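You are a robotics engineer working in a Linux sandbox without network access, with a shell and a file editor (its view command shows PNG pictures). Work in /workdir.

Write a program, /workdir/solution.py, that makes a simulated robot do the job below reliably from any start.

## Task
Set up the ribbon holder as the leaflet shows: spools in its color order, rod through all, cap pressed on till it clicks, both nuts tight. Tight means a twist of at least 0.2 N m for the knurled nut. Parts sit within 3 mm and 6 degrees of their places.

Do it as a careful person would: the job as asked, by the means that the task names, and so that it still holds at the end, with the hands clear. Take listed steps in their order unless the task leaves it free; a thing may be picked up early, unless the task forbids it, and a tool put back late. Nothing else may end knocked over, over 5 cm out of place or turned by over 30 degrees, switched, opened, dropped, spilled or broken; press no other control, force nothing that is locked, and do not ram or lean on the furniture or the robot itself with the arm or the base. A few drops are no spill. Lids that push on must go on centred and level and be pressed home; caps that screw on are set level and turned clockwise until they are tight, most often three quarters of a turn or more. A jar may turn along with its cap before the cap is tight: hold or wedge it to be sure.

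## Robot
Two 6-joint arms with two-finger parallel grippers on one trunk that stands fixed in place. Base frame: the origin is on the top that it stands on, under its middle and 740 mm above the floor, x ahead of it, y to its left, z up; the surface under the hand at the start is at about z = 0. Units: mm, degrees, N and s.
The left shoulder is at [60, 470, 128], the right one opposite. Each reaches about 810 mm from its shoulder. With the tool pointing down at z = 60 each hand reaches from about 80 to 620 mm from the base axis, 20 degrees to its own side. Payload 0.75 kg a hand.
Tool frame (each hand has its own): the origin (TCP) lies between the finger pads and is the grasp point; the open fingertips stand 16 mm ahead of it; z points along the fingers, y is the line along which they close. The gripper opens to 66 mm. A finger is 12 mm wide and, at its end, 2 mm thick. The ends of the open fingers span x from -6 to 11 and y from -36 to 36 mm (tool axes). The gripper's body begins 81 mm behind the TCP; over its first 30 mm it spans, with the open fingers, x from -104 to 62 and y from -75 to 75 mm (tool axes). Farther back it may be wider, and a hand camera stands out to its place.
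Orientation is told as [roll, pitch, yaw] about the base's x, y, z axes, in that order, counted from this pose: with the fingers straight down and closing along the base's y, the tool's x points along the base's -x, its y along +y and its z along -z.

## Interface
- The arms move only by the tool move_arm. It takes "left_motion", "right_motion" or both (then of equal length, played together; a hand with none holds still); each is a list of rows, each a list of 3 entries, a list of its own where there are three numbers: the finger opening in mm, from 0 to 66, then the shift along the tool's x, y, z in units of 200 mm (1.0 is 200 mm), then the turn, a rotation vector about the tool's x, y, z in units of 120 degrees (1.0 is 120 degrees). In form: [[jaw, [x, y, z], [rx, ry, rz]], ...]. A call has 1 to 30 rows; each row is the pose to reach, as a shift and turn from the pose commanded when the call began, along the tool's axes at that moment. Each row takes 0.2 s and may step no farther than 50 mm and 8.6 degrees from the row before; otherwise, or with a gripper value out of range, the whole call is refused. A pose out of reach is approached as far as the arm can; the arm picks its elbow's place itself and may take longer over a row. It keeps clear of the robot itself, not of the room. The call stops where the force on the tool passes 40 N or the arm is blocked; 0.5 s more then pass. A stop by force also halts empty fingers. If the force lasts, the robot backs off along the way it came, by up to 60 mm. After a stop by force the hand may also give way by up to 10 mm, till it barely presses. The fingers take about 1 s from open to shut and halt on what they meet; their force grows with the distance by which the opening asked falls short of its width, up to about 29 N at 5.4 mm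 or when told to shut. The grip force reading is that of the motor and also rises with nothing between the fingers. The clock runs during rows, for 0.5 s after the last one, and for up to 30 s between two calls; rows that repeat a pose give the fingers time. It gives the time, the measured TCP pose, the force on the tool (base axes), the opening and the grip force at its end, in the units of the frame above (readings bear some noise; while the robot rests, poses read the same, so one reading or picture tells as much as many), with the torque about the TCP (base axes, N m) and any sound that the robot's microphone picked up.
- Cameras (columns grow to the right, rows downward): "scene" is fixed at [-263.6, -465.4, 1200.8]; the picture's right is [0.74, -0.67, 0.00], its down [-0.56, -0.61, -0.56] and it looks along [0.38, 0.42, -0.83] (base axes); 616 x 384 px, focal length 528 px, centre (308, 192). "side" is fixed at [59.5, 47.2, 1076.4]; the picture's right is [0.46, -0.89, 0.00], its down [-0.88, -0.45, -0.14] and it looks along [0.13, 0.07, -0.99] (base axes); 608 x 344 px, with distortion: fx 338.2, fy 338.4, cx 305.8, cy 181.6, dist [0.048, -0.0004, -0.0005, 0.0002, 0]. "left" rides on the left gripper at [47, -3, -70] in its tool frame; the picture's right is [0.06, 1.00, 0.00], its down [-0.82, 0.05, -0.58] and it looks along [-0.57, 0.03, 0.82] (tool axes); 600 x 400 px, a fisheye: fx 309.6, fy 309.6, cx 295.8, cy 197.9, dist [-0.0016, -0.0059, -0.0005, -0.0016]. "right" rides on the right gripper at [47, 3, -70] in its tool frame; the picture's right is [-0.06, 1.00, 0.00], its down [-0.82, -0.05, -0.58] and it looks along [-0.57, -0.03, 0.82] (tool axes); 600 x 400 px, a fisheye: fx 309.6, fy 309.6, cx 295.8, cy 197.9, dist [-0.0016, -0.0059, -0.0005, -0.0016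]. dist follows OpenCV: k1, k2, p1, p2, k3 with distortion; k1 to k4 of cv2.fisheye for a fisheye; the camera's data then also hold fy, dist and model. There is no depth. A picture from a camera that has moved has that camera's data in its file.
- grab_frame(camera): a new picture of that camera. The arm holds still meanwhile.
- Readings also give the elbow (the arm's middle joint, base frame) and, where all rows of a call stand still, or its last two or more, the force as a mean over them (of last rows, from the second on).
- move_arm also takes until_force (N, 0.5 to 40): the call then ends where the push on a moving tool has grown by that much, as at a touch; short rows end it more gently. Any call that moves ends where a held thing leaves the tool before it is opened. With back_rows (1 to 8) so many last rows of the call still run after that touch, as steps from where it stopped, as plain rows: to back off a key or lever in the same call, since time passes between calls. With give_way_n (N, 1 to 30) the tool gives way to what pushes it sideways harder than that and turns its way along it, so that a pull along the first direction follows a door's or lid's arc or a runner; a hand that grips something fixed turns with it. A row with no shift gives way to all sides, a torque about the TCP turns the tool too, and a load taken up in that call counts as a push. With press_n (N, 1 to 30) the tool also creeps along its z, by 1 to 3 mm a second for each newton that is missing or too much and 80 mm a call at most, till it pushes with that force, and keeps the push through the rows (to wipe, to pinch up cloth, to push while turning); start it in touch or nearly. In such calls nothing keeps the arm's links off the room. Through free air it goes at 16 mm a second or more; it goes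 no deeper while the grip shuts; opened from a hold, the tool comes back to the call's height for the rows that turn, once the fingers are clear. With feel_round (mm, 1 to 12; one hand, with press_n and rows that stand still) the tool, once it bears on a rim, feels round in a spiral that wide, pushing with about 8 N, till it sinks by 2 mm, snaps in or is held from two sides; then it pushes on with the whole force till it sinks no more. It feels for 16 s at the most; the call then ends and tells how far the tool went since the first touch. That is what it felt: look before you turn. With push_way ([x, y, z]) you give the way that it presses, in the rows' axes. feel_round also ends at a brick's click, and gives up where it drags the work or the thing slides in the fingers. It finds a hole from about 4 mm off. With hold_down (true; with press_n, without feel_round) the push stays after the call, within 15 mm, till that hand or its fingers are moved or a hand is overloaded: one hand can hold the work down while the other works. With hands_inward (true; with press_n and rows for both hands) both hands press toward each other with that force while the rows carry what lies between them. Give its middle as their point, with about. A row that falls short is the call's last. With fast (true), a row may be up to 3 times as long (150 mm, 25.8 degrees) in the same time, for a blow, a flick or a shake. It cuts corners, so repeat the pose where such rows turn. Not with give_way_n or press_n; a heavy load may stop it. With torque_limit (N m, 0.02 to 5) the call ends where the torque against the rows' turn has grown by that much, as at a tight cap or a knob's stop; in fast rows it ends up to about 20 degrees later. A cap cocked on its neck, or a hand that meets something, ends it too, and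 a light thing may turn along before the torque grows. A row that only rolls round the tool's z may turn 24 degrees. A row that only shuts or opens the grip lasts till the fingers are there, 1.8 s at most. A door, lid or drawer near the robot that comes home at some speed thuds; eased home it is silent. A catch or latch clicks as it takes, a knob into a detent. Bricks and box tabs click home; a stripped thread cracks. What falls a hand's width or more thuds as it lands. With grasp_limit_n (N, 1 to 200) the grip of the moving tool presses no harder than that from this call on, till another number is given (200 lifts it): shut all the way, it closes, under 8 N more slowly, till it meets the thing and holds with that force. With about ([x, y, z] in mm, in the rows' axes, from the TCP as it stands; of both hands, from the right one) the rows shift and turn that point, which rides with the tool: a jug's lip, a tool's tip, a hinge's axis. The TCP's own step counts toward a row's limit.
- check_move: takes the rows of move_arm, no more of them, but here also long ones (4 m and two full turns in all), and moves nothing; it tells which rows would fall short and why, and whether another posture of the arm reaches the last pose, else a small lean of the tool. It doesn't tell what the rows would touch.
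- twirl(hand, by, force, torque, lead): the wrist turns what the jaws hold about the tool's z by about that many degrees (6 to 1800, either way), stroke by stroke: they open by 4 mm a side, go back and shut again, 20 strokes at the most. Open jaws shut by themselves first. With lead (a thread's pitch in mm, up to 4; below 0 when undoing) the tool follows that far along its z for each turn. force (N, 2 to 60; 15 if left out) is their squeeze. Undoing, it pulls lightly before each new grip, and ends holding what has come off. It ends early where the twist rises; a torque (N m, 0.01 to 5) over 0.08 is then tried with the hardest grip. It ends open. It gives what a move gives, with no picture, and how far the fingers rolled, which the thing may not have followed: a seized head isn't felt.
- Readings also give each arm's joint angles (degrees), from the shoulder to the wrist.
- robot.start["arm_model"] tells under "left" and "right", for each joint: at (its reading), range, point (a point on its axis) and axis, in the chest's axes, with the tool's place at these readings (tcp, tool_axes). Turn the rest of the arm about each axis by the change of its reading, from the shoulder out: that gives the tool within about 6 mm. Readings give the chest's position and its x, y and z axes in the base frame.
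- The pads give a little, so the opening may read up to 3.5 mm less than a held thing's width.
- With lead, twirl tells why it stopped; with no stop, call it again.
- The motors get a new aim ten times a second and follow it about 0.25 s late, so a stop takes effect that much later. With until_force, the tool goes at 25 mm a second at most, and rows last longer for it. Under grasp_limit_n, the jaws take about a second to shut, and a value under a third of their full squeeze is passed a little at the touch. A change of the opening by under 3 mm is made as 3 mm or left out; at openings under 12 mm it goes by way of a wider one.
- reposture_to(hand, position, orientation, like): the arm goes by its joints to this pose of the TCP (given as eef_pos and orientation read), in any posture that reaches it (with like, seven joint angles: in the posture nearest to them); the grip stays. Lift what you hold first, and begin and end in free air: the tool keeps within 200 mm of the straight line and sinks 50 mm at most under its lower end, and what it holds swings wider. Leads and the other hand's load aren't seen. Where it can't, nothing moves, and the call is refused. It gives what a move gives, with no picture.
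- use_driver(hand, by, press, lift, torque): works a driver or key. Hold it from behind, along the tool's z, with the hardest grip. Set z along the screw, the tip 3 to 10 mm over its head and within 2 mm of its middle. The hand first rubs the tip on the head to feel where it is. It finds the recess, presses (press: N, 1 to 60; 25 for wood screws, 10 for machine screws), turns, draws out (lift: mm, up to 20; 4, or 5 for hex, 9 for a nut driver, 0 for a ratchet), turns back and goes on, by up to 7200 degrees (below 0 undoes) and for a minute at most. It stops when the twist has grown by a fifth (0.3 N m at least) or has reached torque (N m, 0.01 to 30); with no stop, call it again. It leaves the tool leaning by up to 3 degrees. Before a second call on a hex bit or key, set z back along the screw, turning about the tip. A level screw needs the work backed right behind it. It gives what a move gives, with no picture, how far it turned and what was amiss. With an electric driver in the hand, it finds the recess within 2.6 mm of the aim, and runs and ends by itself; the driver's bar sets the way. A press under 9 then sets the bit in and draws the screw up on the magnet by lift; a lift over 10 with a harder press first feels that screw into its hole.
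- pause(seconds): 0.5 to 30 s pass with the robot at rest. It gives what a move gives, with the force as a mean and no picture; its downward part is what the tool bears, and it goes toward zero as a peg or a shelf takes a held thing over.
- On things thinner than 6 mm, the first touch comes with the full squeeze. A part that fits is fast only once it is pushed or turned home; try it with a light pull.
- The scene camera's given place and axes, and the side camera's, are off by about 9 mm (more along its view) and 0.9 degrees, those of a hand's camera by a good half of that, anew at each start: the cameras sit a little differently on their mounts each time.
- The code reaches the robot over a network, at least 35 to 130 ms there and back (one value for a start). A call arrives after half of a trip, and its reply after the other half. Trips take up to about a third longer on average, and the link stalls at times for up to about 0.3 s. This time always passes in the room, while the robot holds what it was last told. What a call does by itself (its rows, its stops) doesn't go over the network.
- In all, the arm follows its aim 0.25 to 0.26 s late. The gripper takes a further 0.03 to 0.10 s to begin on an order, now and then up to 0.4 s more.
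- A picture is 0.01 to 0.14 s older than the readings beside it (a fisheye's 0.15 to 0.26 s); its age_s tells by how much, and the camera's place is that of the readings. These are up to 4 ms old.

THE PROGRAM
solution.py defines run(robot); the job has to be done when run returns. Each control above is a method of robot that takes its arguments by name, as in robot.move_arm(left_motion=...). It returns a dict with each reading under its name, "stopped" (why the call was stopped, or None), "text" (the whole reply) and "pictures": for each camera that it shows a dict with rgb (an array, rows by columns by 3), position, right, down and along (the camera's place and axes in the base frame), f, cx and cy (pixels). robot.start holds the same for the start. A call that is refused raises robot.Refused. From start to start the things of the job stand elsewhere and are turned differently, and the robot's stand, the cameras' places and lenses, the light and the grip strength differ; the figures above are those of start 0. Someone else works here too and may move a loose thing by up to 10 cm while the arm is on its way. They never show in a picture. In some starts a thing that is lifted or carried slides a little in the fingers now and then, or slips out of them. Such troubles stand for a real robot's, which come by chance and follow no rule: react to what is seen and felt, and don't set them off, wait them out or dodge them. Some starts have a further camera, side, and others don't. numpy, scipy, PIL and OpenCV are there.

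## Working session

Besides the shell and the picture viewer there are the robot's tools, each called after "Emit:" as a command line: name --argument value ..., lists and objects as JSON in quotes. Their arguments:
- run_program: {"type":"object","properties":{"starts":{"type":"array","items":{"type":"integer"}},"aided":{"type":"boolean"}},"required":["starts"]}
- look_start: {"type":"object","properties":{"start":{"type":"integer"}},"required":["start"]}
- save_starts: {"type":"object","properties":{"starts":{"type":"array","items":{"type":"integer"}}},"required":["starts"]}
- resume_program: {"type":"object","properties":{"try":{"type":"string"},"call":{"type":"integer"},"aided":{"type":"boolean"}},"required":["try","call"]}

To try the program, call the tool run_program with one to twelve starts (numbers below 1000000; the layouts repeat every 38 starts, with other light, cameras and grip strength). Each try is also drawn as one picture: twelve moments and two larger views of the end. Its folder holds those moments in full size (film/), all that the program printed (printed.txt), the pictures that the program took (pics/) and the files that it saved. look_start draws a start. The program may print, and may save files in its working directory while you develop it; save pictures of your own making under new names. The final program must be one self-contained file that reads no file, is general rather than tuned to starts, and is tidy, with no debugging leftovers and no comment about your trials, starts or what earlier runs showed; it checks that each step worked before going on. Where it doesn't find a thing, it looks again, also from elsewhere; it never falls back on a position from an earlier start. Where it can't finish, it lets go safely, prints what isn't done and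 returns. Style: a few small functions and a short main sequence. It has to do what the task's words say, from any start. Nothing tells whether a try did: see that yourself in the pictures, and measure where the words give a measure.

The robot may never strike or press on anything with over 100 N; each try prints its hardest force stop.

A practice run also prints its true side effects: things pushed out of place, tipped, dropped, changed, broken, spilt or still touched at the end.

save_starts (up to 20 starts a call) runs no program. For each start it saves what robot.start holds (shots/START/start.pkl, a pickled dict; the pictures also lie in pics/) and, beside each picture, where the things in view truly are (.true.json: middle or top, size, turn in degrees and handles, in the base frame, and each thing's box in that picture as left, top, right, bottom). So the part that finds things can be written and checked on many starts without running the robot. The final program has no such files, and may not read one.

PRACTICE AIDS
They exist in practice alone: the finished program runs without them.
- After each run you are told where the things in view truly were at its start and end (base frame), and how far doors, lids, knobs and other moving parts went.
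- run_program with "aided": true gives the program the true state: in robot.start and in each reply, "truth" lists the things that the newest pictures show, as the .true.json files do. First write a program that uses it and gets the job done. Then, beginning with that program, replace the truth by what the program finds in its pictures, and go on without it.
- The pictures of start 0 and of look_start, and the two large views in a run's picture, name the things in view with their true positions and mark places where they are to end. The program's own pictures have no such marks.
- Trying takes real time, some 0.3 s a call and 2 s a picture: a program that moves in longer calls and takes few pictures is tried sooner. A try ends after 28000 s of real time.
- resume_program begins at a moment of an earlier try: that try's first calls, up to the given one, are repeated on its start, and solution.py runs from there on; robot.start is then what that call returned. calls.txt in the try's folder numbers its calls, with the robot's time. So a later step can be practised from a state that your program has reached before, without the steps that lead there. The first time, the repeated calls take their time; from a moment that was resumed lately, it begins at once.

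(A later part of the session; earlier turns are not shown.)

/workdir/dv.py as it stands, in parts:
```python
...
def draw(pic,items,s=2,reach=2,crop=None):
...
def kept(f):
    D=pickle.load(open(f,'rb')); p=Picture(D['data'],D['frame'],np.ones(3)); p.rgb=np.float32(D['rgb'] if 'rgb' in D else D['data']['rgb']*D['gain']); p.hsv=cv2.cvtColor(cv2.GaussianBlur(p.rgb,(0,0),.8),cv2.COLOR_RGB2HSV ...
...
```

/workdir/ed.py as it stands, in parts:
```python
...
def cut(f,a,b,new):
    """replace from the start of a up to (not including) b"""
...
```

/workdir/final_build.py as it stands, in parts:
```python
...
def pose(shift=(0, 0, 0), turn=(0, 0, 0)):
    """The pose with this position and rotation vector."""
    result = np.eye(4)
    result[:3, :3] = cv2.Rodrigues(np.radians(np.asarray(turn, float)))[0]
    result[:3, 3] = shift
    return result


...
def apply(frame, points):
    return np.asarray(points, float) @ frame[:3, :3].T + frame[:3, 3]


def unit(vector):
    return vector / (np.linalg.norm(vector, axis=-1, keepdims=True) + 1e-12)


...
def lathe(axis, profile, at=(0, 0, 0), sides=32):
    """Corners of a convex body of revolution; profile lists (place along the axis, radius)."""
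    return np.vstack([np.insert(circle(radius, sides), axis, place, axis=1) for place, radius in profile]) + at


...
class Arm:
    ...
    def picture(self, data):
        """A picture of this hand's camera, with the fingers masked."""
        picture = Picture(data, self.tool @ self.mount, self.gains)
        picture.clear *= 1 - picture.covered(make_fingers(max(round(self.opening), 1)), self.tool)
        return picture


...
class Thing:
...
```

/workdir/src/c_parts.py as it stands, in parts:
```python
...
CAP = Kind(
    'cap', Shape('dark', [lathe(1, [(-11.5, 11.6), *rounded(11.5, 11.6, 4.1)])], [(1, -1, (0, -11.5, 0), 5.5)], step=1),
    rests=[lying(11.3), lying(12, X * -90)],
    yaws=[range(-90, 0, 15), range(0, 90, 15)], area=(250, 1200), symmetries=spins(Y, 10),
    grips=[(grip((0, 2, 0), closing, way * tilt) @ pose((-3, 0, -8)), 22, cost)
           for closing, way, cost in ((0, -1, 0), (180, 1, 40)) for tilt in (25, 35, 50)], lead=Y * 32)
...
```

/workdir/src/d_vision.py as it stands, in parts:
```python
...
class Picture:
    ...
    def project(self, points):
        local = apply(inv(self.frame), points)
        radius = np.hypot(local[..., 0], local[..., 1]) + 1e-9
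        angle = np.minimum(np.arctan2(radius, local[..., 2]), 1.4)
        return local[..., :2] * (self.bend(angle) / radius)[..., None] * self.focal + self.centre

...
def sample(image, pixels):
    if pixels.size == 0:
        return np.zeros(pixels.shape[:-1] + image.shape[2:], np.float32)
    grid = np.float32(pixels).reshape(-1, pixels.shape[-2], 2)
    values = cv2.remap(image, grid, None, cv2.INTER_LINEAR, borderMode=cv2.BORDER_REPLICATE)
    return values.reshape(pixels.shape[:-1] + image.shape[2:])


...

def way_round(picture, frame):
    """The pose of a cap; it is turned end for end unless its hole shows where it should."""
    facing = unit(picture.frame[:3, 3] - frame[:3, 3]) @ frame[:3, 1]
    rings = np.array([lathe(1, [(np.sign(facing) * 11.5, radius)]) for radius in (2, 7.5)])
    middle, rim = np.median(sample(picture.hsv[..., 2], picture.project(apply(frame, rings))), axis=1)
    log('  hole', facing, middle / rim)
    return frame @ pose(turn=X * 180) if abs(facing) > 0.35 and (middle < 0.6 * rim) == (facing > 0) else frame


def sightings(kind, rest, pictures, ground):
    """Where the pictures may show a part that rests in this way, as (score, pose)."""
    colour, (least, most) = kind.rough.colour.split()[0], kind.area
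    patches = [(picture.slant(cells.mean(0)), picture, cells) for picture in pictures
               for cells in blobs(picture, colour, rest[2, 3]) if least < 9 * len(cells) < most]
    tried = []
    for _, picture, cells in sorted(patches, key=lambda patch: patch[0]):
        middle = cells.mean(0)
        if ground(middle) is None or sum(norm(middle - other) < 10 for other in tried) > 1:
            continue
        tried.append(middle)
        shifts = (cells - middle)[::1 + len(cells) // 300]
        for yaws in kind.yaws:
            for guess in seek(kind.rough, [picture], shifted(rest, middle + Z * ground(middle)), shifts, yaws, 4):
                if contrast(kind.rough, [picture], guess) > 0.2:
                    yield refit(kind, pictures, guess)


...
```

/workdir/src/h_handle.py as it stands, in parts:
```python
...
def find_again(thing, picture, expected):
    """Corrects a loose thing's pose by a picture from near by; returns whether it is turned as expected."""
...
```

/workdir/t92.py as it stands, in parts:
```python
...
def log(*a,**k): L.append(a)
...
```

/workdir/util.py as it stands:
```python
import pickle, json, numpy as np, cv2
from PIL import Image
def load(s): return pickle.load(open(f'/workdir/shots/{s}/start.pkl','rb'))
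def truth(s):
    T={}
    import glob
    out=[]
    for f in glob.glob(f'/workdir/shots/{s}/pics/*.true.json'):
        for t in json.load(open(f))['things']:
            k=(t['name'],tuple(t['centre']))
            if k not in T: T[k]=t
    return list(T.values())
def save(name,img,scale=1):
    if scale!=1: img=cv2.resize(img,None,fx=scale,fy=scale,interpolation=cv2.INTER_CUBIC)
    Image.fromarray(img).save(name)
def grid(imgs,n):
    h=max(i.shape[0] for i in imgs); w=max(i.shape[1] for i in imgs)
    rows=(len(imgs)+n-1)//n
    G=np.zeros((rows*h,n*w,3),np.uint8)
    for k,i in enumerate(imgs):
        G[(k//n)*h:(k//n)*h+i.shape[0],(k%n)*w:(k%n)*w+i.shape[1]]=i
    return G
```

```bash
cd /workdir && cat src/h_handle.py src/j_main.py
```

```text
# ---------------------------------------------------------------- picking and placing

STANDOFF, OVERHEAD, LIFT, SET_DOWN = 45.0, 70.0, 30.0, 25.0
FINGERTIP = np.array([3.0, 0.0, 15.9])
# how a thing may have moved in the fingers
SLIDES = [pose((x, 0, z), Y * turn) for x in (0, -4, 4, -8, 8) for z in (0, 4, 8, -4) for turn in (0, -10, 10)]
SWIVELS = [pose((x, 0, z), Y * turn) for x, z, turn in np.mgrid[-12:13:4, -16:9:4, -50:51:10].reshape(3, -1).T]
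NUDGES = [pose((x, 0, z)) for x in (0, -1.3, 1.3, -2.6, 2.6) for z in (0, -1.5, 1.5)]
DROOPS = [pose(turn=Y * turn) for turn in np.arange(-12, 9, 0.75)]
Plan = namedtuple('Plan', 'cost arm hold width start goal')


def jaw_for(width):
    return min(OPEN, round(width + 12))


def holds(cell, arm, thing, frame, grip):
    """The ways to have a thing in this grip at a pose, as (cost, the thing's pose), the cheapest first."""
    hold, width, _ = grip
    frames = [frame @ symmetry for symmetry in thing.kind.symmetries]
    leans = [angle_between((each @ hold)[:3, 2], -Z) for each in frames]
    rated = []
    for index in np.argsort(leans):
        lean, tool = leans[index], frames[index] @ hold
        if lean > min([62] + [cost + 10 for cost, _ in rated]):
            break
        tools = tool, backed(tool, STANDOFF / 2), backed(tool, STANDOFF), shifted(tool, Z * STANDOFF)
        postures = [arm.posture(each) for each in tools[::3]]
        if all(arm.clears_wall(angles) for angles in postures) and arm.solve(tools[2], postures[0]) is not None:
            height, room = np.min([cell.room(hand_at(each, jaw_for(width)), thing) for each in tools], 0)
            strain = max(0, 35 - postures[1][2]) + abs(postures[0][5]) / 20
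            if height > 0.3 and room > 1.5:
                rated.append((lean + strain + 12 * max(0, 2.5 - min(height, room)) + max(0, 10 - room), frames[index]))
    return sorted(rated, key=lambda each: each[0])


def plans(cell, thing, start, goal, arms=None):
    """The ways in which one arm can take a thing from one pose to another, the cheapest first."""
    found = []
    for arm in arms or cell.arms:
        near = all(norm((frame[:3, 3] - arm.shoulder)[:2]) < 740 for frame in (start, goal))
        for grip in thing.kind.grips if near else ():
            ends = holds(cell, arm, thing, goal, grip)
            starts = holds(cell, arm, thing, start, grip) if ends else []
            found += [Plan(first + last + grip[2], arm, *grip[:2], begin, end)
                      for first, begin in starts[:6] for last, end in ends[:1]]
    return sorted(found, key=lambda plan: plan.cost)


def outlook(plan):
    """The tool's pose for a look before the grip; at a thin thing it looks from a little to one side."""
    tool = backed(plan.start @ plan.hold, STANDOFF)
    outward = np.sign(tool[:3, 1] @ (tool[:3, 3] - plan.arm.shoulder))
    return tool @ pose(Y * outward * (28 if plan.width < 10 else 0))


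def way_out(cell, thing):
    """The level shift that a thing needs before it can be lifted clear of all others."""
    others = [other for other in cell.obstacles(thing) if other is not thing.support]
    needs = [min(gap(thing.body, other) - 1, 4) for other in others]
    for shift in sorted(level_grid(70, 10), key=norm):
        steps = [shift * part + Z * 3 for part in (0.25, 0.5, 0.75)] + [shift + Z * rise for rise in range(3, 70, 8)]
        bodies = [(thing.kind.shape, shifted(thing.frame, step)) for step in steps]
        if all(gap(body, other) > need for other, need in zip(others, needs) for body in bodies):
            return shift
    return np.zeros(3)


def carries(cell, thing, plan, lead):
    """Whether an arm, once it has lifted a thing, has a way with it to a shift from its goal."""
    arm = copy(plan.arm)
    lifted = arm.posture(shifted(plan.start @ plan.hold, way_out(cell, thing) + Z * LIFT), 0)
    goal = shifted(plan.goal, lead) @ plan.hold
    if lifted is None or arm.posture(goal) is None:
        return False
    arm.angles = lifted - arm.offsets
    arm.thing, arm.held, arm.opening = thing, inv(plan.hold), plan.width
    return any(cell.ways(arm, goal))


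def workable(cell, thing, options, lead=None):
    """The first plan with a way to the thing, and with it to a shift from its goal; None if there is none."""
    for plan in options[:12]:
        cell.make_room(plan.arm)
        if lead is None or carries(cell, thing, plan, lead):
            if cell.way(plan.arm, outlook(plan), plan.start @ plan.hold):
                return plan
        log('  refused', plan.arm.side, twist(plan.start @ plan.hold))
    return None


def approach(cell, thing, plan):
    """Brings the hand before a thing; returns its camera's picture."""
    if plan is None:
        raise Trouble(f'no hand can get at the {thing.kind.name}')
    log('approach', thing.kind.name, plan.arm.side, 'cost', round(plan.cost), twist(plan.start @ plan.hold))
    tool = outlook(plan)
    plan.arm.jaw = OPEN if cell.room(hand_at(tool, OPEN), thing)[1] > 6 else float(jaw_for(plan.width))
    cell.travel(plan.arm, tool)
    return cell.look(plan.arm)


def find_again(thing, picture, expected):
    """Corrects a loose thing's pose by a picture from near by; returns whether it is turned as expected."""
    kind = thing.kind
    near = seek(kind.rough, [picture], expected, level_grid(12, 2), (0, -6, 6))[0]
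    guesses = [(1.0, expected), (1.0, near)]
    if kind is CAP:
        lies = [pose(near[:3, 3], Z * yaw) for yaw in range(0, 360, 20)]
        guesses += [(0.8, guess) for guess in (*lies, pose(near[:3, 3], X * 90), pose(near[:3, 3], X * -90))]
    if kind is BAR:
        guesses += [(0.8, near @ pose(Y * slide)) for slide in (-36, -24, -12, 12, 24, 36)]
    fits = [(trust, *refit(kind, [picture], guess)) for trust, guess in guesses]
    _, score, thing.frame = max(fits, key=lambda each: each[0] * each[1])
    if kind is NUT and abs(expected[2, 2]) > 0.5:
        thing.frame = way_up(picture, shifted(expected, thing.frame[:3, 3] - expected[:3, 3]))
    if kind is CAP:
        thing.frame = refit(kind, [picture], way_round(picture, thing.frame), 2)[1]
    log('  seen', score, thing.frame[:3, 3] - expected[:3, 3], twist(thing.frame @ inv(expected))[3:])
    keep('seen', picture, [thing.body])
    if score < 0.12:
        raise Trouble(f'the {kind.name} is not where it was')
    return norm(twist(thing.frame @ inv(expected))[3:]) < 25


def shut_on(thing, plan, frame):
    """Goes in to a thing at a pose and grips it."""
    arm, tool = plan.arm, frame @ plan.hold
    arm.jaw = float(jaw_for(plan.width))
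    arm.run_up(backed(tool, 22), -15 * tool[:3, 2], 1.5, 2)
    arm.move(tool, speed=5)
    if arm.reply['stopped'] or twist(inv(arm.tool) @ tool)[2] > 5:
        log('  short', twist(inv(arm.tool) @ tool), arm.force)
        raise Trouble(f'the fingers do not get round the {thing.kind.name}')
    arm.set_jaw(0)
    slip = twist(inv(arm.tool) @ tool)
    log('  closed', arm.opening, slip, arm.force, arm.reply[arm.side + '_grip_force'])
    if not max(0.5, plan.width - 4.5) < arm.opening < plan.width + 2:
        raise Trouble(f'the fingers missed the {thing.kind.name}')
    arm.thing, arm.width = thing, arm.opening
    arm.held = pose(slip[:3] * [1, 0, 1], slip[3:] * [0, 1, 0]) @ inv(plan.hold)


def pick(cell, thing, plan):
    """Grips a loose thing and lifts it."""
    shut_on(thing, plan, thing.frame)
    if thing.kind is DIVIDER:
        draw_out(cell, plan.arm)
    tool, aside = plan.arm.tool, way_out(cell, thing)
    log('  aside', aside)
    cell.loose.remove(thing)
    thing.support = None
    steps = (Z * 4, aside + Z * 4) if aside.any() else ()
    plan.arm.move(*(shifted(tool, step) for step in (*steps, aside + Z * LIFT)), speed=8)


def has_elbow_room(arm, place):
    """Whether a place is far enough from the shoulder to lift a thing from it."""
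    angles = arm.posture(hand_pose(place + Z * 66, heading(place - arm.shoulder)))
    return norm((place - arm.shoulder)[:2]) > 177 and arm.clears_wall(angles)


def draw_out(cell, arm):
    """Slides the dividers' block, by the divider in the hand, until the arm has room to take each of them."""
    normal = unit(arm.thing.frame[:3, 1] * [1, 1, 0])
    normal *= np.sign(normal @ (arm.thing.frame[:3, 3] - arm.shoulder))
    row = [thing for thing in cell.loose if thing.kind is DIVIDER and thing.support]
    for distance in range(0, 43, 3):
        if all(has_elbow_room(arm, thing.frame[:3, 3] + distance * normal) for thing in row):
            break
    if distance and arm.thing.support and not cell.drawn:
        log('  draw', distance)
        start = arm.tool[:3, 3]
        arm.move(shifted(arm.tool, normal * (distance + 1)), speed=3, learn=False)
        for thing in row:
            shift = normal * (normal @ (arm.tool[:3, 3] - start) - 1)
            thing.frame, thing.support[1][:] = shifted(thing.frame, shift), shifted(thing.support[1], shift)
        cell.drawn = True


def let_go(arm):
    """Opens the fingers and backs off; returns what they held."""
    thing, arm.thing = arm.thing, None
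    if thing:
        thing.frame = arm.tool @ arm.held
    arm.set_jaw(arm.jaw or jaw_for(arm.opening))
    away = backed(arm.tool, STANDOFF)
    if arm.solve(away, arm.angles + arm.offsets) is None:
        away = raised(arm, arm.tool, arm.tool[2, 3] + STANDOFF)
    arm.move(away, speed=10)
    arm.set_jaw(OPEN)
    return thing


def spots(cell, thing, rests=None):
    """Poses in which a thing could lie on the table between the arms, the roomiest and handiest first."""
    rated = []
    for rest, support in rests or thing.kind.rests:
        for x, y, yaw in np.mgrid[140:421:20, -120:121:30, 0:180:45].reshape(3, -1).T if support is None else ():
            frame = pose(apply(cell.left.base, (x, y, 0)) * [1, 1, 0] + Z * TABLE, Z * yaw) @ rest
            room = min(gap((thing.kind.shape, frame), other, 35) for other in cell.obstacles(thing))
            if room > 8 and cell.ground(frame[:3, 3]) == TABLE:
                rated.append((np.hypot(x - 240, 2 * y) / 10 + yaw / 45 - room, frame))
        if rated:
            break
    return [frame for _, frame in sorted(rated, key=lambda each: each[0])]


def lay_down(cell, arm, frame):
    cell.travel(arm, shifted(frame, Z * SET_DOWN) @ inv(arm.held))
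    sight(cell, arm)
    tool = frame @ inv(arm.held)
    arm.move(shifted(tool, Z * 8), speed=4)
    arm.move(shifted(tool, -Z), speed=3, learn=False)
    log('  laid', miss_of(arm, frame), arm.force)
    cell.loose.append(let_go(arm))


def put_aside(cell, arm):
    """Lays what a hand holds on a free spot of the table, or else straight below."""
    with suppress(Trouble):
        cell.make_room(arm)
    for rise, spot in product((0, 3, 6, 12), spots(cell, arm.thing)[:30]):
        for _, frame in holds(cell, arm, arm.thing, shifted(spot, Z * rise), (inv(arm.held), arm.opening, 0))[:1]:
            if cell.way(arm, shifted(frame, Z * SET_DOWN) @ inv(arm.held)):
                return lay_down(cell, arm, frame)
    arm.move(shifted(arm.tool, Z * (10 - arm.tool[2, 3])), speed=4, learn=False, until_force=15)
    cell.loose.append(let_go(arm))


def way_to_room(cell, thing):
    """The level shift that takes a thing into the open without pushing others."""
    def room(shift):
        return min(gap((thing.kind.shape, shifted(thing.frame, shift)), other, 30) for other in cell.obstacles(thing))

    least = min(room(0 * X) - 1, 3)
    shifts = sorted(level_grid(60, 10), key=lambda shift: norm(shift) / 5 - room(shift))
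    return next(shift for shift in shifts if all(room(shift * part) > least for part in (0.1, 0.25, 0.5, 0.75)))


def drag_plan(cell, thing, shift):
    """An arm and the pose in which its shut fingertips bear on a thing's top, with room to slide it by a shift."""
    corners = apply(thing.frame, thing.kind.shape.corners)
    top = np.r_[corners[:, :2].mean(0), corners[:, 2].max()]
    arms = sorted(cell.arms, key=lambda arm: norm(arm.shoulder - top)) if shift.any() and not thing.support else ()
    for lean, arm, turn in product((0, 15, 30), arms, (0, 30, -30, 60, -60, 90, -90, 120, -120)):
        tool = hand_pose(top, heading(top - arm.shoulder) + turn, np.cross(Z, unit(shift)) * lean) @ pose(-FINGERTIP)
        tools = [shifted(tool, step) for step in (Z * OVERHEAD, Z * STANDOFF, 0 * Z, shift, shift + Z * OVERHEAD)]
        if all(arm.clears_wall(arm.posture(each)) and cell.room(hand_at(each, 0), thing)[1] > 5 for each in tools):
            cell.make_room(arm)
            if cell.room(hand_at(tools[0], OPEN), thing)[1] > 5 and cell.way(arm, *tools):
                return arm, tool
    raise Trouble(f'no hand can get at the {thing.kind.name}')


def drag(cell, thing):
    """Slides a thing that the fingers cannot get round into the open."""
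    shift, start = way_to_room(cell, thing), thing.frame
    arm, tool = drag_plan(cell, thing, shift)
    log('DRAG', thing.kind.name, arm.side, twist(tool), shift)
    cell.follow(arm, shifted(tool, Z * OVERHEAD))
    find_again(thing, cell.look(arm), start)
    tool = shifted(tool, thing.frame[:3, 3] - start[:3, 3])
    arm.set_jaw(0)
    arm.move(shifted(tool, Z * 10), speed=8)
    arm.move(shifted(tool, -Z * 5), speed=5, learn=False)
    touch = arm.tool[:3, 3]
    log('  on top', twist(inv(tool) @ arm.tool), arm.force)
    arm.move(shifted(tool, shift - Z * 5), speed=3, learn=False)
    log('  dragged', twist(inv(tool) @ arm.tool), arm.force)
    thing.frame = shifted(thing.frame, (arm.tool[:3, 3] - touch) * [1, 1, 0])
    arm.move(shifted(arm.tool, Z * OVERHEAD), speed=10)
    arm.set_jaw(OPEN)


def relay(cell, thing, goal, rests=None):
    """A plan that lays a thing down where it is easier to take to a goal; None if there is none."""
    onward = [plan for spot in spots(cell, thing, rests)[:12] for plan in plans(cell, thing, spot, goal)[:1]]
    for later in sorted(onward, key=lambda plan: plan.cost):
        plan = workable(cell, thing, plans(cell, thing, thing.frame, later.start), Z * SET_DOWN)
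        if plan:
            return plan
    return None


def onto_rim(cell, nut):
    """A plan that stands an upturned nut on its rim, from where a further quarter turn rights it."""
    found = (relay(cell, nut, spot, [rest]) for spot in spots(cell, nut)[:1] for rest in NUT.rests[1:])
    return next(filter(None, found), None)


def choose(cell, thing, seat, may_relay):
    """The next plan that brings a thing nearer to its seat, or None, and whether it leads straight there."""
    if thing.kind is NUT and thing.frame[2, 2] < -0.5:
        return onto_rim(cell, thing), False
    options = plans(cell, thing, thing.frame, seat)
    plan = workable(cell, thing, [plan for plan in options if plan.cost < 90], thing.kind.lead)
    detour = plan is None and may_relay and relay(cell, thing, seat)
    return plan or detour or workable(cell, thing, options, thing.kind.lead), not detour


def fetch(cell, thing, seat):
    """Brings a thing before its seat, if need be after dragging it or laying it down elsewhere; returns the plan."""
    may_relay = True
    for _ in range(6):
        plan, straight = choose(cell, thing, seat, may_relay)
        if plan is None:
            drag(cell, thing)
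        elif find_again(thing, approach(cell, thing, plan), plan.start):
            pick(cell, thing, plan)
            if straight:
                cell.travel(plan.arm, shifted(plan.goal, thing.kind.lead) @ inv(plan.arm.held))
                return plan
            lay_down(cell, plan.arm, plan.goal)
            may_relay = thing.kind is NUT and thing.frame[2, 2] < 0.5
    raise Trouble(f'no hand can get at the {thing.kind.name}')


def miss_of(arm, frame):
    """How far the held thing is from a pose: shift and turn, along the holder's axes."""
    now = arm.tool @ arm.held
    return np.r_[now[:3, 3] - frame[:3, 3], twist(now @ inv(frame))[3:]]


def sight_holder(cell, arm, picture):
    """The holder's pose as the arm that took a picture has to take it."""
    others = [thing.body for thing in cell.seated]
    picture.hiding = others + [(each.thing.kind.shape, each.tool @ each.held) for each in cell.arms if each.thing]
    holder = fit(HOLDER, [picture], ORIGIN, (1.5, 1.5, 1.5, 0.3, 0.3, 0.3), (8, 4, 3, 2), pose(arm.tool[:3, 3]))
    log('  holder', holder.share, holder.count, twist(holder.frame @ pose(arm.tool[:3, 3])) - np.r_[arm.tool[:3, 3], 0, 0, 0])
    picture.hiding = others + [(HOLDER, holder.frame)]
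    return holder.frame if holder.count > 25 else ORIGIN


def in_fingers(arm, pictures):
    """Fits the held thing to the hand's own picture and, if there is one, to that of the other hand."""
    kind, tool, watched = arm.thing.kind, arm.tool, len(pictures) > 1
    wide, fine = ((2, 0.5, 2, 1, 4, 1), (12, 8, 4, 3, 2)), ((1, 0.5, 1, 0.5, 2, 0.5), (3, 2, 2))

    def best(changes, held, sigma, reaches):
        return best_fit(kind.shape, pictures, [tool @ change @ held for change in changes], sigma, reaches, tool)

    if kind is ROD and watched:
        return best(DROOPS, arm.held, (1, 0.5, 1, 1, 2, 1), (5, 4, 3, 2))
    is_spool = kind in SPOOLS.values()
    found = best(NUDGES, arm.held, *fine) if is_spool else best([ORIGIN], arm.held, *wide)
    if watched or found.share < 0.55 and kind is not DIVIDER:
        slid = best(SWIVELS if is_spool else SLIDES, arm.held, *wide)
        for _ in range(3 * is_spool):
            nudges = [nudge @ pose(turn=Y * turn) for nudge in NUDGES for turn in (0, -3, 3)]
            slid = best(nudges, inv(tool) @ slid.frame, *fine)
        log('  slides', found.share, found.count, slid.share, slid.count)
        if slid.merit > 1.4 * found.merit and slid.share > 0.45:
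            return slid
    return found


def sight(cell, arm, watched=False):
    """Finds how the thing sits in the fingers, if watched with the other hand's camera as well.

    Returns the holder's pose as the arm has to take it."""
    kind, arms = arm.thing.kind, (arm, arm.other)[:1 + watched]
    pictures = [cell.look(each) for each in arms]
    holders = [sight_holder(cell, each, picture) for each, picture in zip(arms, pictures)]
    if watched:
        pictures[1].frame = holders[0] @ inv(holders[1]) @ pictures[1].frame
        pictures[1].hiding = pictures[0].hiding + [(finger_bulk(round(arm.opening)), arm.tool)]
    found = in_fingers(arm, pictures)
    log('  sight', found.share, found.count, twist(inv(arm.tool) @ found.frame @ inv(arm.held)), 'watched' * watched)
    keep_all('sight', pictures, [(kind.shape, found.frame), (HOLDER, holders[0])])
    if found.share > 0.25 and found.count > 8:
        change = inv(arm.tool @ arm.held) @ found.frame
        if kind in SPOOLS.values():
            change = change @ pose(turn=-Y * twist(change)[4])
        arm.held = arm.held @ change
        if norm(twist(change)[3:]) > 16:
            raise Trouble(f'the {kind.name} has turned in the fingers')
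    return holders[0]


def inspect(cell, plan, thing):
    """Looks at a thing's seat; returns the holder's pose for the arm and the thing's, None if it is not there."""
    picture, kind = cell.look(plan.arm), thing.kind
    holder = sight_holder(cell, plan.arm, picture)
    picture.hiding = [body for body in picture.hiding if body[1] is not thing.frame]
    place = shifted(holder @ plan.goal, Z * (kind is NUT) * NUT_TRAVEL / 2)
    if kind in SPOOLS.values():
        guesses = [shifted(place, (x, y, 0.5)) for x in (-1, 1) for y in np.arange(-3, 3.1, 0.75)]
        found = best_fit(kind.shape, [picture], guesses, (1, 1, 0.5, 0.5, 0.5, 2), (3, 2, 2))
    else:
        found = fit(kind.shape, [picture], place, (2, 2, 2, 3, 3, 3), (8, 4, 3, 2))
    log('  check', kind.name, found.share, found.count, found.frame[:3, 3] - place[:3, 3], twist(found.frame @ inv(place))[3:])
    keep('check', picture, [(kind.shape, found.frame)])
    near = norm(found.frame[:3, 3] - place[:3, 3]) < (9 if kind is NUT else 5)
    return holder, found.frame if near and found.share > 0.35 and found.count > 20 else None


# ---------------------------------------------------------------- the job


def free_hands(cell):
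    """Takes both hands away from whatever they were at, and lays down what they carry."""
    for arm in cell.arms:
        if arm.thing in cell.seated or arm.thing is None and arm.jaw < OPEN:
            let_go(arm)
        if arm.tool[2, 3] < 110:
            arm.move(raised(arm, arm.tool, min(arm.tool[2, 3] + 40, 110)), speed=10)
    for arm in cell.arms:
        if arm.thing:
            put_aside(cell, arm)


def put_in(cell, kind, seat, action):
    """Takes a loose part to its seat and leaves it there; returns the plan."""
    things = [thing for thing in cell.loose if thing.kind is kind]
    if not things:
        raise Trouble(f'no {kind.name} is to be seen')
    plan = fetch(cell, max(things, key=lambda each: norm(each.frame[:3, 3] - cell.left.shoulder)), seat)
    action(cell, plan.arm, plan.goal)
    let_go(plan.arm)
    return plan


def secure(cell, thing, plan):
    """Checks a part in its seat and sets it anew where it needs that; tightens a nut."""
    arm, kind = plan.arm, thing.kind
    for tries_left in (3, 2, 1, 0):
        holder, frame = inspect(cell, plan, thing)
        if frame is None:
            break
        place = holder @ plan.goal
        miss = frame[:3, 3] - place[:3, 3]
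        if kind is CAP and not arm.snapped or kind is NUT and norm(miss[:2]) > 2:
            log('AGAIN')
            shut_on(thing, plan, frame)
            arm.move(shifted(arm.tool, kind.lead * 0.75), speed=6)
            (press_cap if kind is CAP else stand_nut)(cell, arm, plan.goal)
        elif kind in SPOOLS.values() and abs(miss[1]) > 1.35 and tries_left > 1:
            log('AGAIN')
            shut_on(thing, plan, frame)
            lower(arm, place, (5, -1))
            centre(arm, place)
        else:
            return screw_nut(cell, arm, place, miss[2]) if kind is NUT else None
        let_go(arm)
    raise Trouble(f'the {kind.name} is not in its seat')


def visit(cell, thing, seat):
    """Brings an open hand before a thing's seat; returns its plan, None if no hand gets there."""
    plan = workable(cell, thing, plans(cell, thing, seat, seat))
    if plan:
        cell.travel(plan.arm, backed(plan.goal @ plan.hold, STANDOFF))
    return plan


def recover(cell, thing, seat, shift):
    """Frees the hands and looks at a seat; returns a plan for the part if it is there, else looks over the table."""
    free_hands(cell)
    plan = visit(cell, thing, seat)
    if plan and inspect(cell, plan, thing)[1] is not None:
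        return plan
    cell.survey(shift)
    cell.take_stock()
    return None


def install(cell, kind, seat, action):
    """Gets a part into its seat, starting anew after a mishap."""
    thing = Thing(kind, seat)
    for shift in (None, *SURVEY_SHIFTS * 2):
        try:
            secure(cell, thing, shift and recover(cell, thing, seat, shift) or put_in(cell, kind, seat, action))
            return cell.seated.append(Thing(kind, seat))
        except Trouble as trouble:
            log('TROUBLE', trouble)
            problem = trouble
    raise problem


def check_spools(cell):
    """Centres any spool that the rod has pushed aside."""
    for thing in cell.seated:
        try:
            plan = thing.kind in SPOOLS.values() and visit(cell, thing, thing.frame)
            if plan:
                secure(cell, thing, plan)
        except Trouble as trouble:
            print(f'The {thing.kind.name} may be off centre: {trouble}')
            free_hands(cell)


def steps(order):
    """The job's steps in their order, as (kind of part, its seat, how it gets there)."""
    return [*((DIVIDER, pose((0, slot * PITCH, 38)), set_in) for slot in (-1.5, -0.5, 0.5, 1.5)),
            *((SPOOLS[colour], pose((0, (2 - bay) * PITCH, 38)), set_in) for bay, colour in enumerate(order)),
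            (ROD, ROD_SEAT, thread_rod), (CAP, CAP_SEAT, press_cap), (BAR, BAR_SEAT, set_in),
            *((NUT, pose((STUD_X, side * STUD_Y, NUT_HEIGHT)), stand_nut) for side in (-1, 1))]


def stand_clear(cell):
    """Lets go of everything and parks the hands."""
    with suppress(Trouble):
        free_hands(cell)
    for arm in cell.arms:
        with suppress(Trouble):
            cell.follow(arm, cell.park(arm))


def run(robot):
    cell, job = Cell(robot), []
    try:
        job = steps(get_ready(cell))
        for step in job:
            install(cell, *step)
        check_spools(cell)
        print('The ribbon holder is set up.')
    except Trouble as trouble:
        missing = [kind.name for kind, _, _ in job[len(cell.seated):]] if job else ['all parts']
        print(f'Stopped because {trouble}. Not installed: {", ".join(missing) or "nothing"}.')
    stand_clear(cell)
```

```bash
cd /workdir && cat > p8.py <<'EOF'
from ed import *
cut('src/d_vision.py','def way_round','def sightings','''def way_round(picture, frame):
    """The pose of a cap; it is turned end for end unless its hole, darker than all round it, shows where it should."""
    facing = unit(picture.frame[:3, 3] - frame[:3, 3]) @ frame[:3, 1]
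    rings = [[lathe(1, [(np.sign(facing) * 11.5, radius)], (x, 0, z)) for x, z in product((-3, 0, 3), repeat=2)]
             for radius in (2, 7.5)]
    middles, rims = sample(picture.hsv[..., 2], picture.project(apply(frame, rings)))
    holed = (np.median(middles, axis=1) < 0.55 * np.percentile(rims, 15, axis=1)).any()
    log('  hole', facing, (np.median(middles, axis=1) / np.percentile(rims, 15, axis=1)).min())
    return frame @ pose(turn=X * 180) if abs(facing) > 0.35 and holed == (facing > 0) else frame


''')
EOF
cat ed.py; python p8.py; sed -n 280,298p src/d_vision.py; head -c 600 dv.py; time python t92.py
```

```text
def sub(f,a,b):
    s=open('/workdir/src/'+f.removesuffix('.py')+'.py').read(); assert s.count(a)==1,(f,s.count(a),a); open('/workdir/src/'+f.removesuffix('.py')+'.py','w').write(s.replace(a,b))
def cut(f,a,b,new):
    """replace from the start of a up to (not including) b"""
    s=open('/workdir/src/'+f.removesuffix('.py')+'.py').read(); assert s.count(a)==1,(f,s.count(a),a); i=s.index(a); j=s.index(b,i+1) if b else len(s)
    open('/workdir/src/'+f.removesuffix('.py')+'.py','w').write(s[:i]+new+s[j:])
        return frame
    return shifted(frame, Z * (-4 if upturned else 4)) @ TURN_OVER


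def way_round(picture, frame):
    """The pose of a cap; it is turned end for end unless its hole shows where it should."""
    facing = unit(picture.frame[:3, 3] - frame[:3, 3]) @ frame[:3, 1]
    rings = np.array([lathe(1, [(np.sign(facing) * 11.5, radius)]) for radius in (2, 7.5)])
    middle, rim = np.median(sample(picture.hsv[..., 2], picture.project(apply(frame, rings))), axis=1)
    log('  hole', facing, middle / rim)
    return frame @ pose(turn=X * 180) if abs(facing) > 0.35 and (middle < 0.6 * rim) == (facing > 0) else frame


def sightings(kind, rest, pictures, ground):
    """Where the pictures may show a part that rests in this way, as (score, pose)."""
    colour, (least, most) = kind.rough.colour.split()[0], kind.area
    patches = [(picture.slant(cells.mean(0)), picture, cells) for picture in pictures
               for cells in blobs(picture, colour, rest[2, 3]) if least < 9 * len(cells) < most]
    tried = []
import sys,glob
from util import *
def loadsrc(names):
    g=globals()
    for n in names: exec(compile(open(glob.glob(f'/workdir/src/{n}_*.py')[0]).read(),n,'exec'),g)
loadsrc(sorted(f[13] for f in glob.glob('/workdir/src/*.py')))
def camT(p):
    T=np.eye(4); T[:3,:3]=Rotation.from_matrix(np.array([p['right'],p['down'],p['along']]).T).as_matrix(); T[:3,3]=p['position']; return T
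def readT(r,h):
    T=np.eye(4); T[:3,:3]=Rotation.from_euler('xyz',r[h+'_orientation'],degrees=True).as_matrix(); T=T@DOWN; T[:3,3]=r[h+'_eef_pos']; return T
def draw(pic,items,s=2,reach=2,crop=None):
    im=cv2.res051_start71 515 False 179 [ 0.68  0.5   0.16 -0.  ]
052_start1/ 712 False 90 [0.7  1.1  0.78 1.  ]
052_start1/ 947 False 90 [0.7 1.  0.9 1. ]
052_start1/ 1184 False 90 [0.71 1.24 0.77 1.  ]
052_start1/ 1422 False 90 [0.71 0.99 0.91 1.  ]
052_start12 997 False 180 [0.68 0.58 0.26 0.  ]
052_start12 1234 False 180 [ 0.69  0.18  0.57 -0.  ]
052_start12 1473 False 179 [ 0.69  0.15  0.61 -0.  ]
052_start12 1710 False 179 [ 0.69  0.14  0.58 -0.  ]
052_start12 1951 False 179 [ 0.68  0.25  0.55 -0.  ]
052_start12 2193 False 180 [ 0.69  0.19  0.58 -0.  ]
052_start17 692 None 88 [ 0.2   1.    0.05 -0.  ]
052_start17 847 False 180 [ 0.67  0.26  0.6  -0.  ]
052_start17 1083 False 180 [ 0.67  0.25  0.73 -0.  ]
052_start17 1318 False 179 [ 0.68  0.2   0.7  -0.  ]
052_start17 1554 False 179 [ 0.68  0.21  0.7  -0.  ]
052_start17 1791 False 180 [ 0.66  0.24  0.7  -0.  ]
052_start22 747 False 179 [0.69 0.2  0.4  0.  ]
052_start22 1053 False 180 [ 0.67  0.3   0.54 -0.  ]
052_start22 1423 False 180 [ 0.68  0.24  0.49 -0.  ]
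052_start8/ 1153 True 0 [-0.71  0.09  0.26 -0.  ]
052_start8/ 1236 False 180 [ 0.71  0.14  0.22 -0.  ]
052_start8/ 1473 False 179 [ 0.71  0.15  0.57 -0.  ]
72 49 [0.   0.68 0.9  0.  ] [0.28 0.74 1.03 0.78]Traceback (most recent call last):
  File "/workdir/p8.py", line 2, in <module>
    cut('src/d_vision.py','def way_round','def sightings','''def way_round(picture, frame):
    ~~~^^^^^^^^^^^^^^^^^^^^^^^^^^^^^^^^^^^^^^^^^^^^^^^^^^^^^^^^^^^^^^^^^^^^^^^^^^^^^^^^^^^^
        """The pose of a cap; it is turned end for end unless its hole, darker than all round it, shows where it should."""
        ^^^^^^^^^^^^^^^^^^^^^^^^^^^^^^^^^^^^^^^^^^^^^^^^^^^^^^^^^^^^^^^^^^^^^^^^^^^^^^^^^^^^^^^^^^^^^^^^^^^^^^^^^^^^^^^^^^^
    ...<8 lines>...
    
    
    ''')
    ^^^^
  File "/workdir/ed.py", line 5, in cut
    s=open('/workdir/src/'+f.removesuffix('.py')+'.py').read(); assert s.count(a)==1,(f,s.count(a),a); i=s.index(a); j=s.index(b,i+1) if b else len(s)
      ~~~~^^^^^^^^^^^^^^^^^^^^^^^^^^^^^^^^^^^^^^^^^^^^^
FileNotFoundError: [Errno 2] No such file or directory: '/workdir/src/src/d_vision.py'

real	0m22.691s
user	0m22.864s
sys	0m0.120s
```

```bash
cd /workdir && sed -i "s#'src/d_vision.py'#'d_vision'#" p8.py && python p8.py && time python t92.py; grep -n -A8 "approach cap" runs/051_start71/notes.txt | cut -c1-200
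```

```text
052_start1/ 712 False 90 [0.7  1.28 0.78 1.  ]
052_start1/ 947 False 90 [0.7 1.  0.9 1. ]
052_start1/ 1184 False 90 [0.71 1.24 0.77 1.  ]
052_start1/ 1422 False 90 [0.71 1.   0.91 1.  ]
052_start12 1234 False 180 [ 0.69  0.07  0.57 -0.  ]
052_start12 1473 False 179 [ 0.69  0.07  0.61 -0.  ]
052_start12 1710 False 179 [ 0.69  0.06  0.58 -0.  ]
052_start12 1951 False 179 [ 0.68  0.08  0.55 -0.  ]
052_start12 2193 False 180 [ 0.69  0.09  0.58 -0.  ]
052_start17 692 None 88 [ 0.2   1.15  0.05 -0.  ]
052_start17 847 False 180 [ 0.67  0.1   0.6  -0.  ]
052_start17 1083 False 180 [ 0.67  0.1   0.73 -0.  ]
052_start17 1318 False 179 [ 0.68  0.1   0.7  -0.  ]
052_start17 1554 False 179 [ 0.68  0.1   0.7  -0.  ]
052_start17 1791 False 180 [ 0.66  0.1   0.7  -0.  ]
052_start22 747 False 179 [0.69 0.08 0.4  0.  ]
052_start22 1053 False 180 [ 0.67  0.1   0.54 -0.  ]
052_start22 1423 False 180 [ 0.68  0.11  0.49 -0.  ]
052_start8/ 1153 True 0 [-0.71  0.09  0.26 -0.  ]
052_start8/ 1236 False 180 [ 0.71  0.11  0.22 -0.  ]
052_start8/ 1473 False 179 [ 0.71  0.09  0.57 -0.  ]
72 51 [0.   0.68 0.91 0.  ] [0.4  0.74 1.11 0.78]
261: 511 approach cap left cost 81 [ 21.5 140.9  17.8 137.4  89.  -30.5]
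262- 515   seen 0.16 [ 2.1  4.8 -0.1] [ 0.  -0.  -8.4]
263- 516   run up 1 [-0.   0.3 -0.1]
264- 518   closed 21.3 [-0.6  0.1  0.2 -0.1 -0.  -0.2] [-0.5  1.1  0.2] 32.8
265- 518   aside [0. 0. 0.]
266- 522 approach rod right cost 68 [  -0.  -112.8   46.6 -113.4  113.4   25.1]
267- 526   holder 0.76 262 [ 0.8  0.4  0.2 -0.   0.1  0. ]
268- 527   run up 1 [0.  0.6 1.3]
269- 529   closed 20.5 [ 0.4 -0.6  0.1  0.   0.  -0. ] [2.3 2.9 0.8] 32.7
real	0m22.231s
user	0m22.463s
sys	0m0.128s
```

```bash
cd /workdir && cat > t93.py <<'EOF'
from dv import *
import dv
L=[]
def log(*a,**k): L.append(a)
dv.log=log
ims=[]
for f in ['runs/051_start71/k0515_seen.pkl','runs/052_start12/k0997_seen.pkl','runs/052_start8/k1153_seen.pkl']:
    p,fr=kept(f); t=Thing(CAP,fr[0]); L.clear()
    try: ok=find_again(t,p,fr[0])
    except Trouble: ok=None
    print(f,ok,L)
    c=p.project(fr[0][:3,3]); crop=(c[0]-70,max(0,c[1]-60),c[0]+70,max(0,c[1]-60)+120)
    ims+=[draw(p,[(CAP.shape,fr[0])],3,crop=crop),draw(p,[(CAP.shape,t.frame)],3,crop=crop)]
save('v/a.png',grid([np.clip(i*1.5,0,255).astype(np.uint8) for i in ims],2),1)
EOF
python t93.py
```

```text
runs/051_start71/k0515_seen.pkl True [('  hole', np.float64(0.6785162020065918), np.float32(0.96370393)), ('  seen', np.float64(0.1589033380150795), array([ 0.  , -0.08, -0.08]), array([ 0. , -0. , -0.4]))]
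runs/052_start12/k0997_seen.pkl True [('  hole', np.float64(0.6821513315854558), np.float32(1.1056383)), ('  seen', np.float64(0.2609594911336899), array([0.19, 0.32, 0.45]), array([0.  , 0.  , 0.31]))]
runs/052_start8/k1153_seen.pkl True [('  hole', np.float64(-0.7110543128151211), np.float32(0.08939285)), ('  seen', np.float64(0.2630151081830263), array([ 0.3 , -0.69, -0.81]), array([0.08, 0.01, 0.46]))]
```

View /workdir/v/a.png

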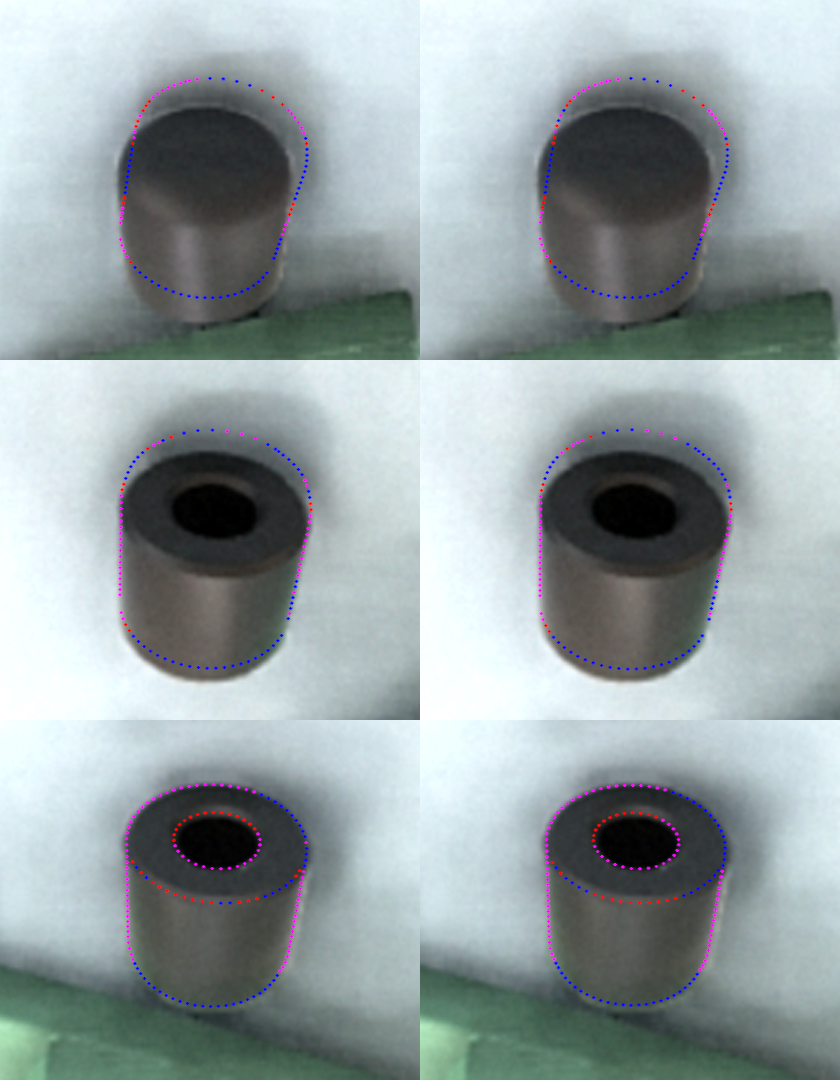

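```bash
cd /workdir && sed -n 1,45p src/d_vision.py; cat dv.py
```

```text
# ---------------------------------------------------------------- pictures

# hue from, hue to, least and most saturation, least and most brightness (the table's is 1)
COLOURS = {
    'holder': (105, 165, 0.12, 0.6, 0.12, 9),
    'pink': (320, 355, 0.2, 0.7, 0.2, 9),
    'brass': (33, 52, 0.58, 2, 0.15, 1.3),
    'white': (5, 80, 0.025, 0.38, 0.45, 9),
    'dark': (0, 360, -1, 0.3, -1, 0.53),
    'steel': (0, 360, -1, 0.045, -1, 9),
    'red': (348, 372, 0.4, 2, 0.2, 9),
    'orange': (13, 28, 0.58, 2, 0.5, 9),
    'yellow': (36, 58, 0.45, 2, 0.3, 9),
    'green': (112, 165, 0.36, 2, 0.15, 9),
    'blue': (203, 235, 0.36, 2, 0.2, 9),
}
TABLE_RGB = np.array([0.92, 0.98, 1.0])


def ramp(value, edge, width):
    return np.clip((value - edge) / width + 0.5, 0, 1)


class Picture:
    """A hand camera's picture, white-balanced, with the camera's pose and what hides parts of it."""

    def __init__(self, data, frame, gains):
        self.data, self.frame, self.hiding = data, frame, []
        self.rgb = data['rgb'].astype(np.float32) * np.float32(gains)
        shades = self.rgb[::3, ::3].reshape(-1, 3) / TABLE_RGB
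        table = shades[(np.ptp(shades, axis=1) < 0.07 * shades[:, 1]) & (shades[:, 1] > 0.45), 1]
        if len(table) > 1500:
            self.rgb /= np.median(table)
        self.hsv = cv2.cvtColor(cv2.GaussianBlur(self.rgb, (0, 0), 0.8), cv2.COLOR_RGB2HSV)
        self.focal = np.array([data['f'], data['fy']])
        self.centre = np.array([data['cx'], data['cy']])
        self.masks = {}
        self.clear = np.zeros(self.rgb.shape[:2], np.float32)
        cv2.circle(self.clear, tuple(self.centre.astype(int).tolist()), int(self.focal[0]) - 4, 1.0, -1)
        cv2.rectangle(self.clear, (0, 0), (self.clear.shape[1] - 1, self.clear.shape[0] - 1), 0.0, 7)

    def bend(self, angle):
        return angle * (1 + sum(k * angle ** (2 * n + 2) for n, k in enumerate(self.data['dist'])))

import sys,glob
from util import *
def loadsrc(names):
    g=globals()
    for n in names: exec(compile(open(glob.glob(f'/workdir/src/{n}_*.py')[0]).read(),n,'exec'),g)
loadsrc(sorted(f[13] for f in glob.glob('/workdir/src/*.py')))
def camT(p):
    T=np.eye(4); T[:3,:3]=Rotation.from_matrix(np.array([p['right'],p['down'],p['along']]).T).as_matrix(); T[:3,3]=p['position']; return T
def readT(r,h):
    T=np.eye(4); T[:3,:3]=Rotation.from_euler('xyz',r[h+'_orientation'],degrees=True).as_matrix(); T=T@DOWN; T[:3,3]=r[h+'_eef_pos']; return T
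def draw(pic,items,s=2,reach=2,crop=None):
    im=cv2.resize(np.clip(pic.rgb*170,0,255).astype(np.uint8),None,fx=s,fy=s,interpolation=cv2.INTER_CUBIC)
    for sh,T in items:
        P,f,n,w=match_edges(pic,sh,T,reach)
        px=pic.project(apply(T,P)) if len(P) else []
        for a,b,ww in zip(px,f,w):
            ok=ww>.3 and np.linalg.norm(a-b)<1
            cv2.circle(im,tuple(np.round(((a+.5)*s-.5)*16).astype(int)),14,(255,0,255) if ok else (255,0,0) if ww>.3 else (0,0,255),-1,cv2.LINE_AA,4)
    if crop: im=im[int(crop[1]*s):int(crop[3]*s),int(crop[0]*s):int(crop[2]*s)]
    return im
from scipy.spatial import cKDTree
def shots(run):
    L=pickle.load(open(f'/workdir/runs/{run}/log.pkl','rb')); out=[]; last=L[0][2]; tag=None
    for name,kw,r in L[1:]:
        if name=='grab_frame':
            c=kw['camera']
            out.append(dict(cam=c,data=r['pictures'][c],reply=last,tag=kw['tag']))
        elif 'clock' in r: last=r
    return L[0][2],out
def gains_of(p):
    im=p['rgb'][10:140,60:540].reshape(-1,3).astype(float)+1
    hsv=cv2.cvtColor(np.float32(im[None]),cv2.COLOR_RGB2HSV)[0]
    ok=(hsv[:,1]<.35)&(hsv[:,2]>70)&(im[:,2]>.9*im[:,1])
    return TABLE_RGB/np.median(im[ok],0)
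def fitdims(build,D,items,free,iters=6,reach=3,prior={},sig=(5,5,5,3,3,3),verbose=True):
    """items: list of [pictures,T]"""
    D=dict(D)
    for it in range(iters):
        S=build(D); disp=[]
        for k in free:
            S2=build({**D,k:D[k]+.01})
            key=lambda s:np.c_[s.points,s.faces.sum(1)*2]
            j=cKDTree(key(S2)).query(key(S))[1]; d=(S2.points[j]-S.points); d-=S.tangents*(d*S.tangents).sum(1,keepdims=True)
            d[np.linalg.norm(d,axis=1)>.05]=0
            disp.append(d/.01)
        disp=np.stack(disp,1); tree=cKDTree(S.points)
        A=np.zeros((len(free),)*2); b=np.zeros(len(free)); sh=[]; rs=[]
        for item in items:
            pics,T=item[:2]; sg=item[2] if len(item)>2 else sig
            f=fit(S,pics,T,sg,(reach,2)); item[1]=T=f.frame; sh.append(f.share)
            Js=[];ms=[];ws=[]
            for p in pics:
                m=match_edges(p,S,T,reach)
                if not len(m[0]): continue
                miss,J=edge_system(p,m,T,T)
                Js.append(np.c_[J,(disp[tree.query(m[0])[1]]*J[:,None,:3]).sum(2)]); ms.append(miss); ws.append(m[3]/(1+(miss/(.35*reach))**2)**2)
            if not Js: continue
            J=np.vstack(Js);miss=np.concatenate(ms);w=np.concatenate(ws); rs.append(np.sqrt((w*miss**2).sum()/w.sum()))
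            H=J.T@(J*w[:,None]); g=J.T@(w*miss); H[:6,:6]+=np.diag(1/np.square(sg))
            K=np.linalg.solve(H[:6,:6],H[:6,6:]); A+=H[6:,6:]-H[6:,:6]@K; b+=g[6:]-K.T@g[:6]
        A+=np.eye(len(free))*.5
        st=np.linalg.solve(A,b)
        for k,s in zip(free,st): D[k]=float(D[k]+s)
    if verbose: print({k:round(v,2) for k,v in D.items()},'share',np.mean(sh).round(3),'rms',np.mean(rs).round(3),'last step',np.abs(st).max().round(3))
    return D
log=print
def kept(f):
    D=pickle.load(open(f,'rb')); p=Picture(D['data'],D['frame'],np.ones(3)); p.rgb=np.float32(D['rgb'] if 'rgb' in D else D['data']['rgb']*D['gain']); p.hsv=cv2.cvtColor(cv2.GaussianBlur(p.rgb,(0,0),.8),cv2.COLOR_RGB2HSV); p.clear=np.float32(D['clear'] if 'rgb' in D else np.unpackbits(D['clear']).reshape(400,600)); return p,D['frames']
np.set_printoptions(suppress=True,linewidth=200,precision=2)

def keep(*a,**k): pass
```

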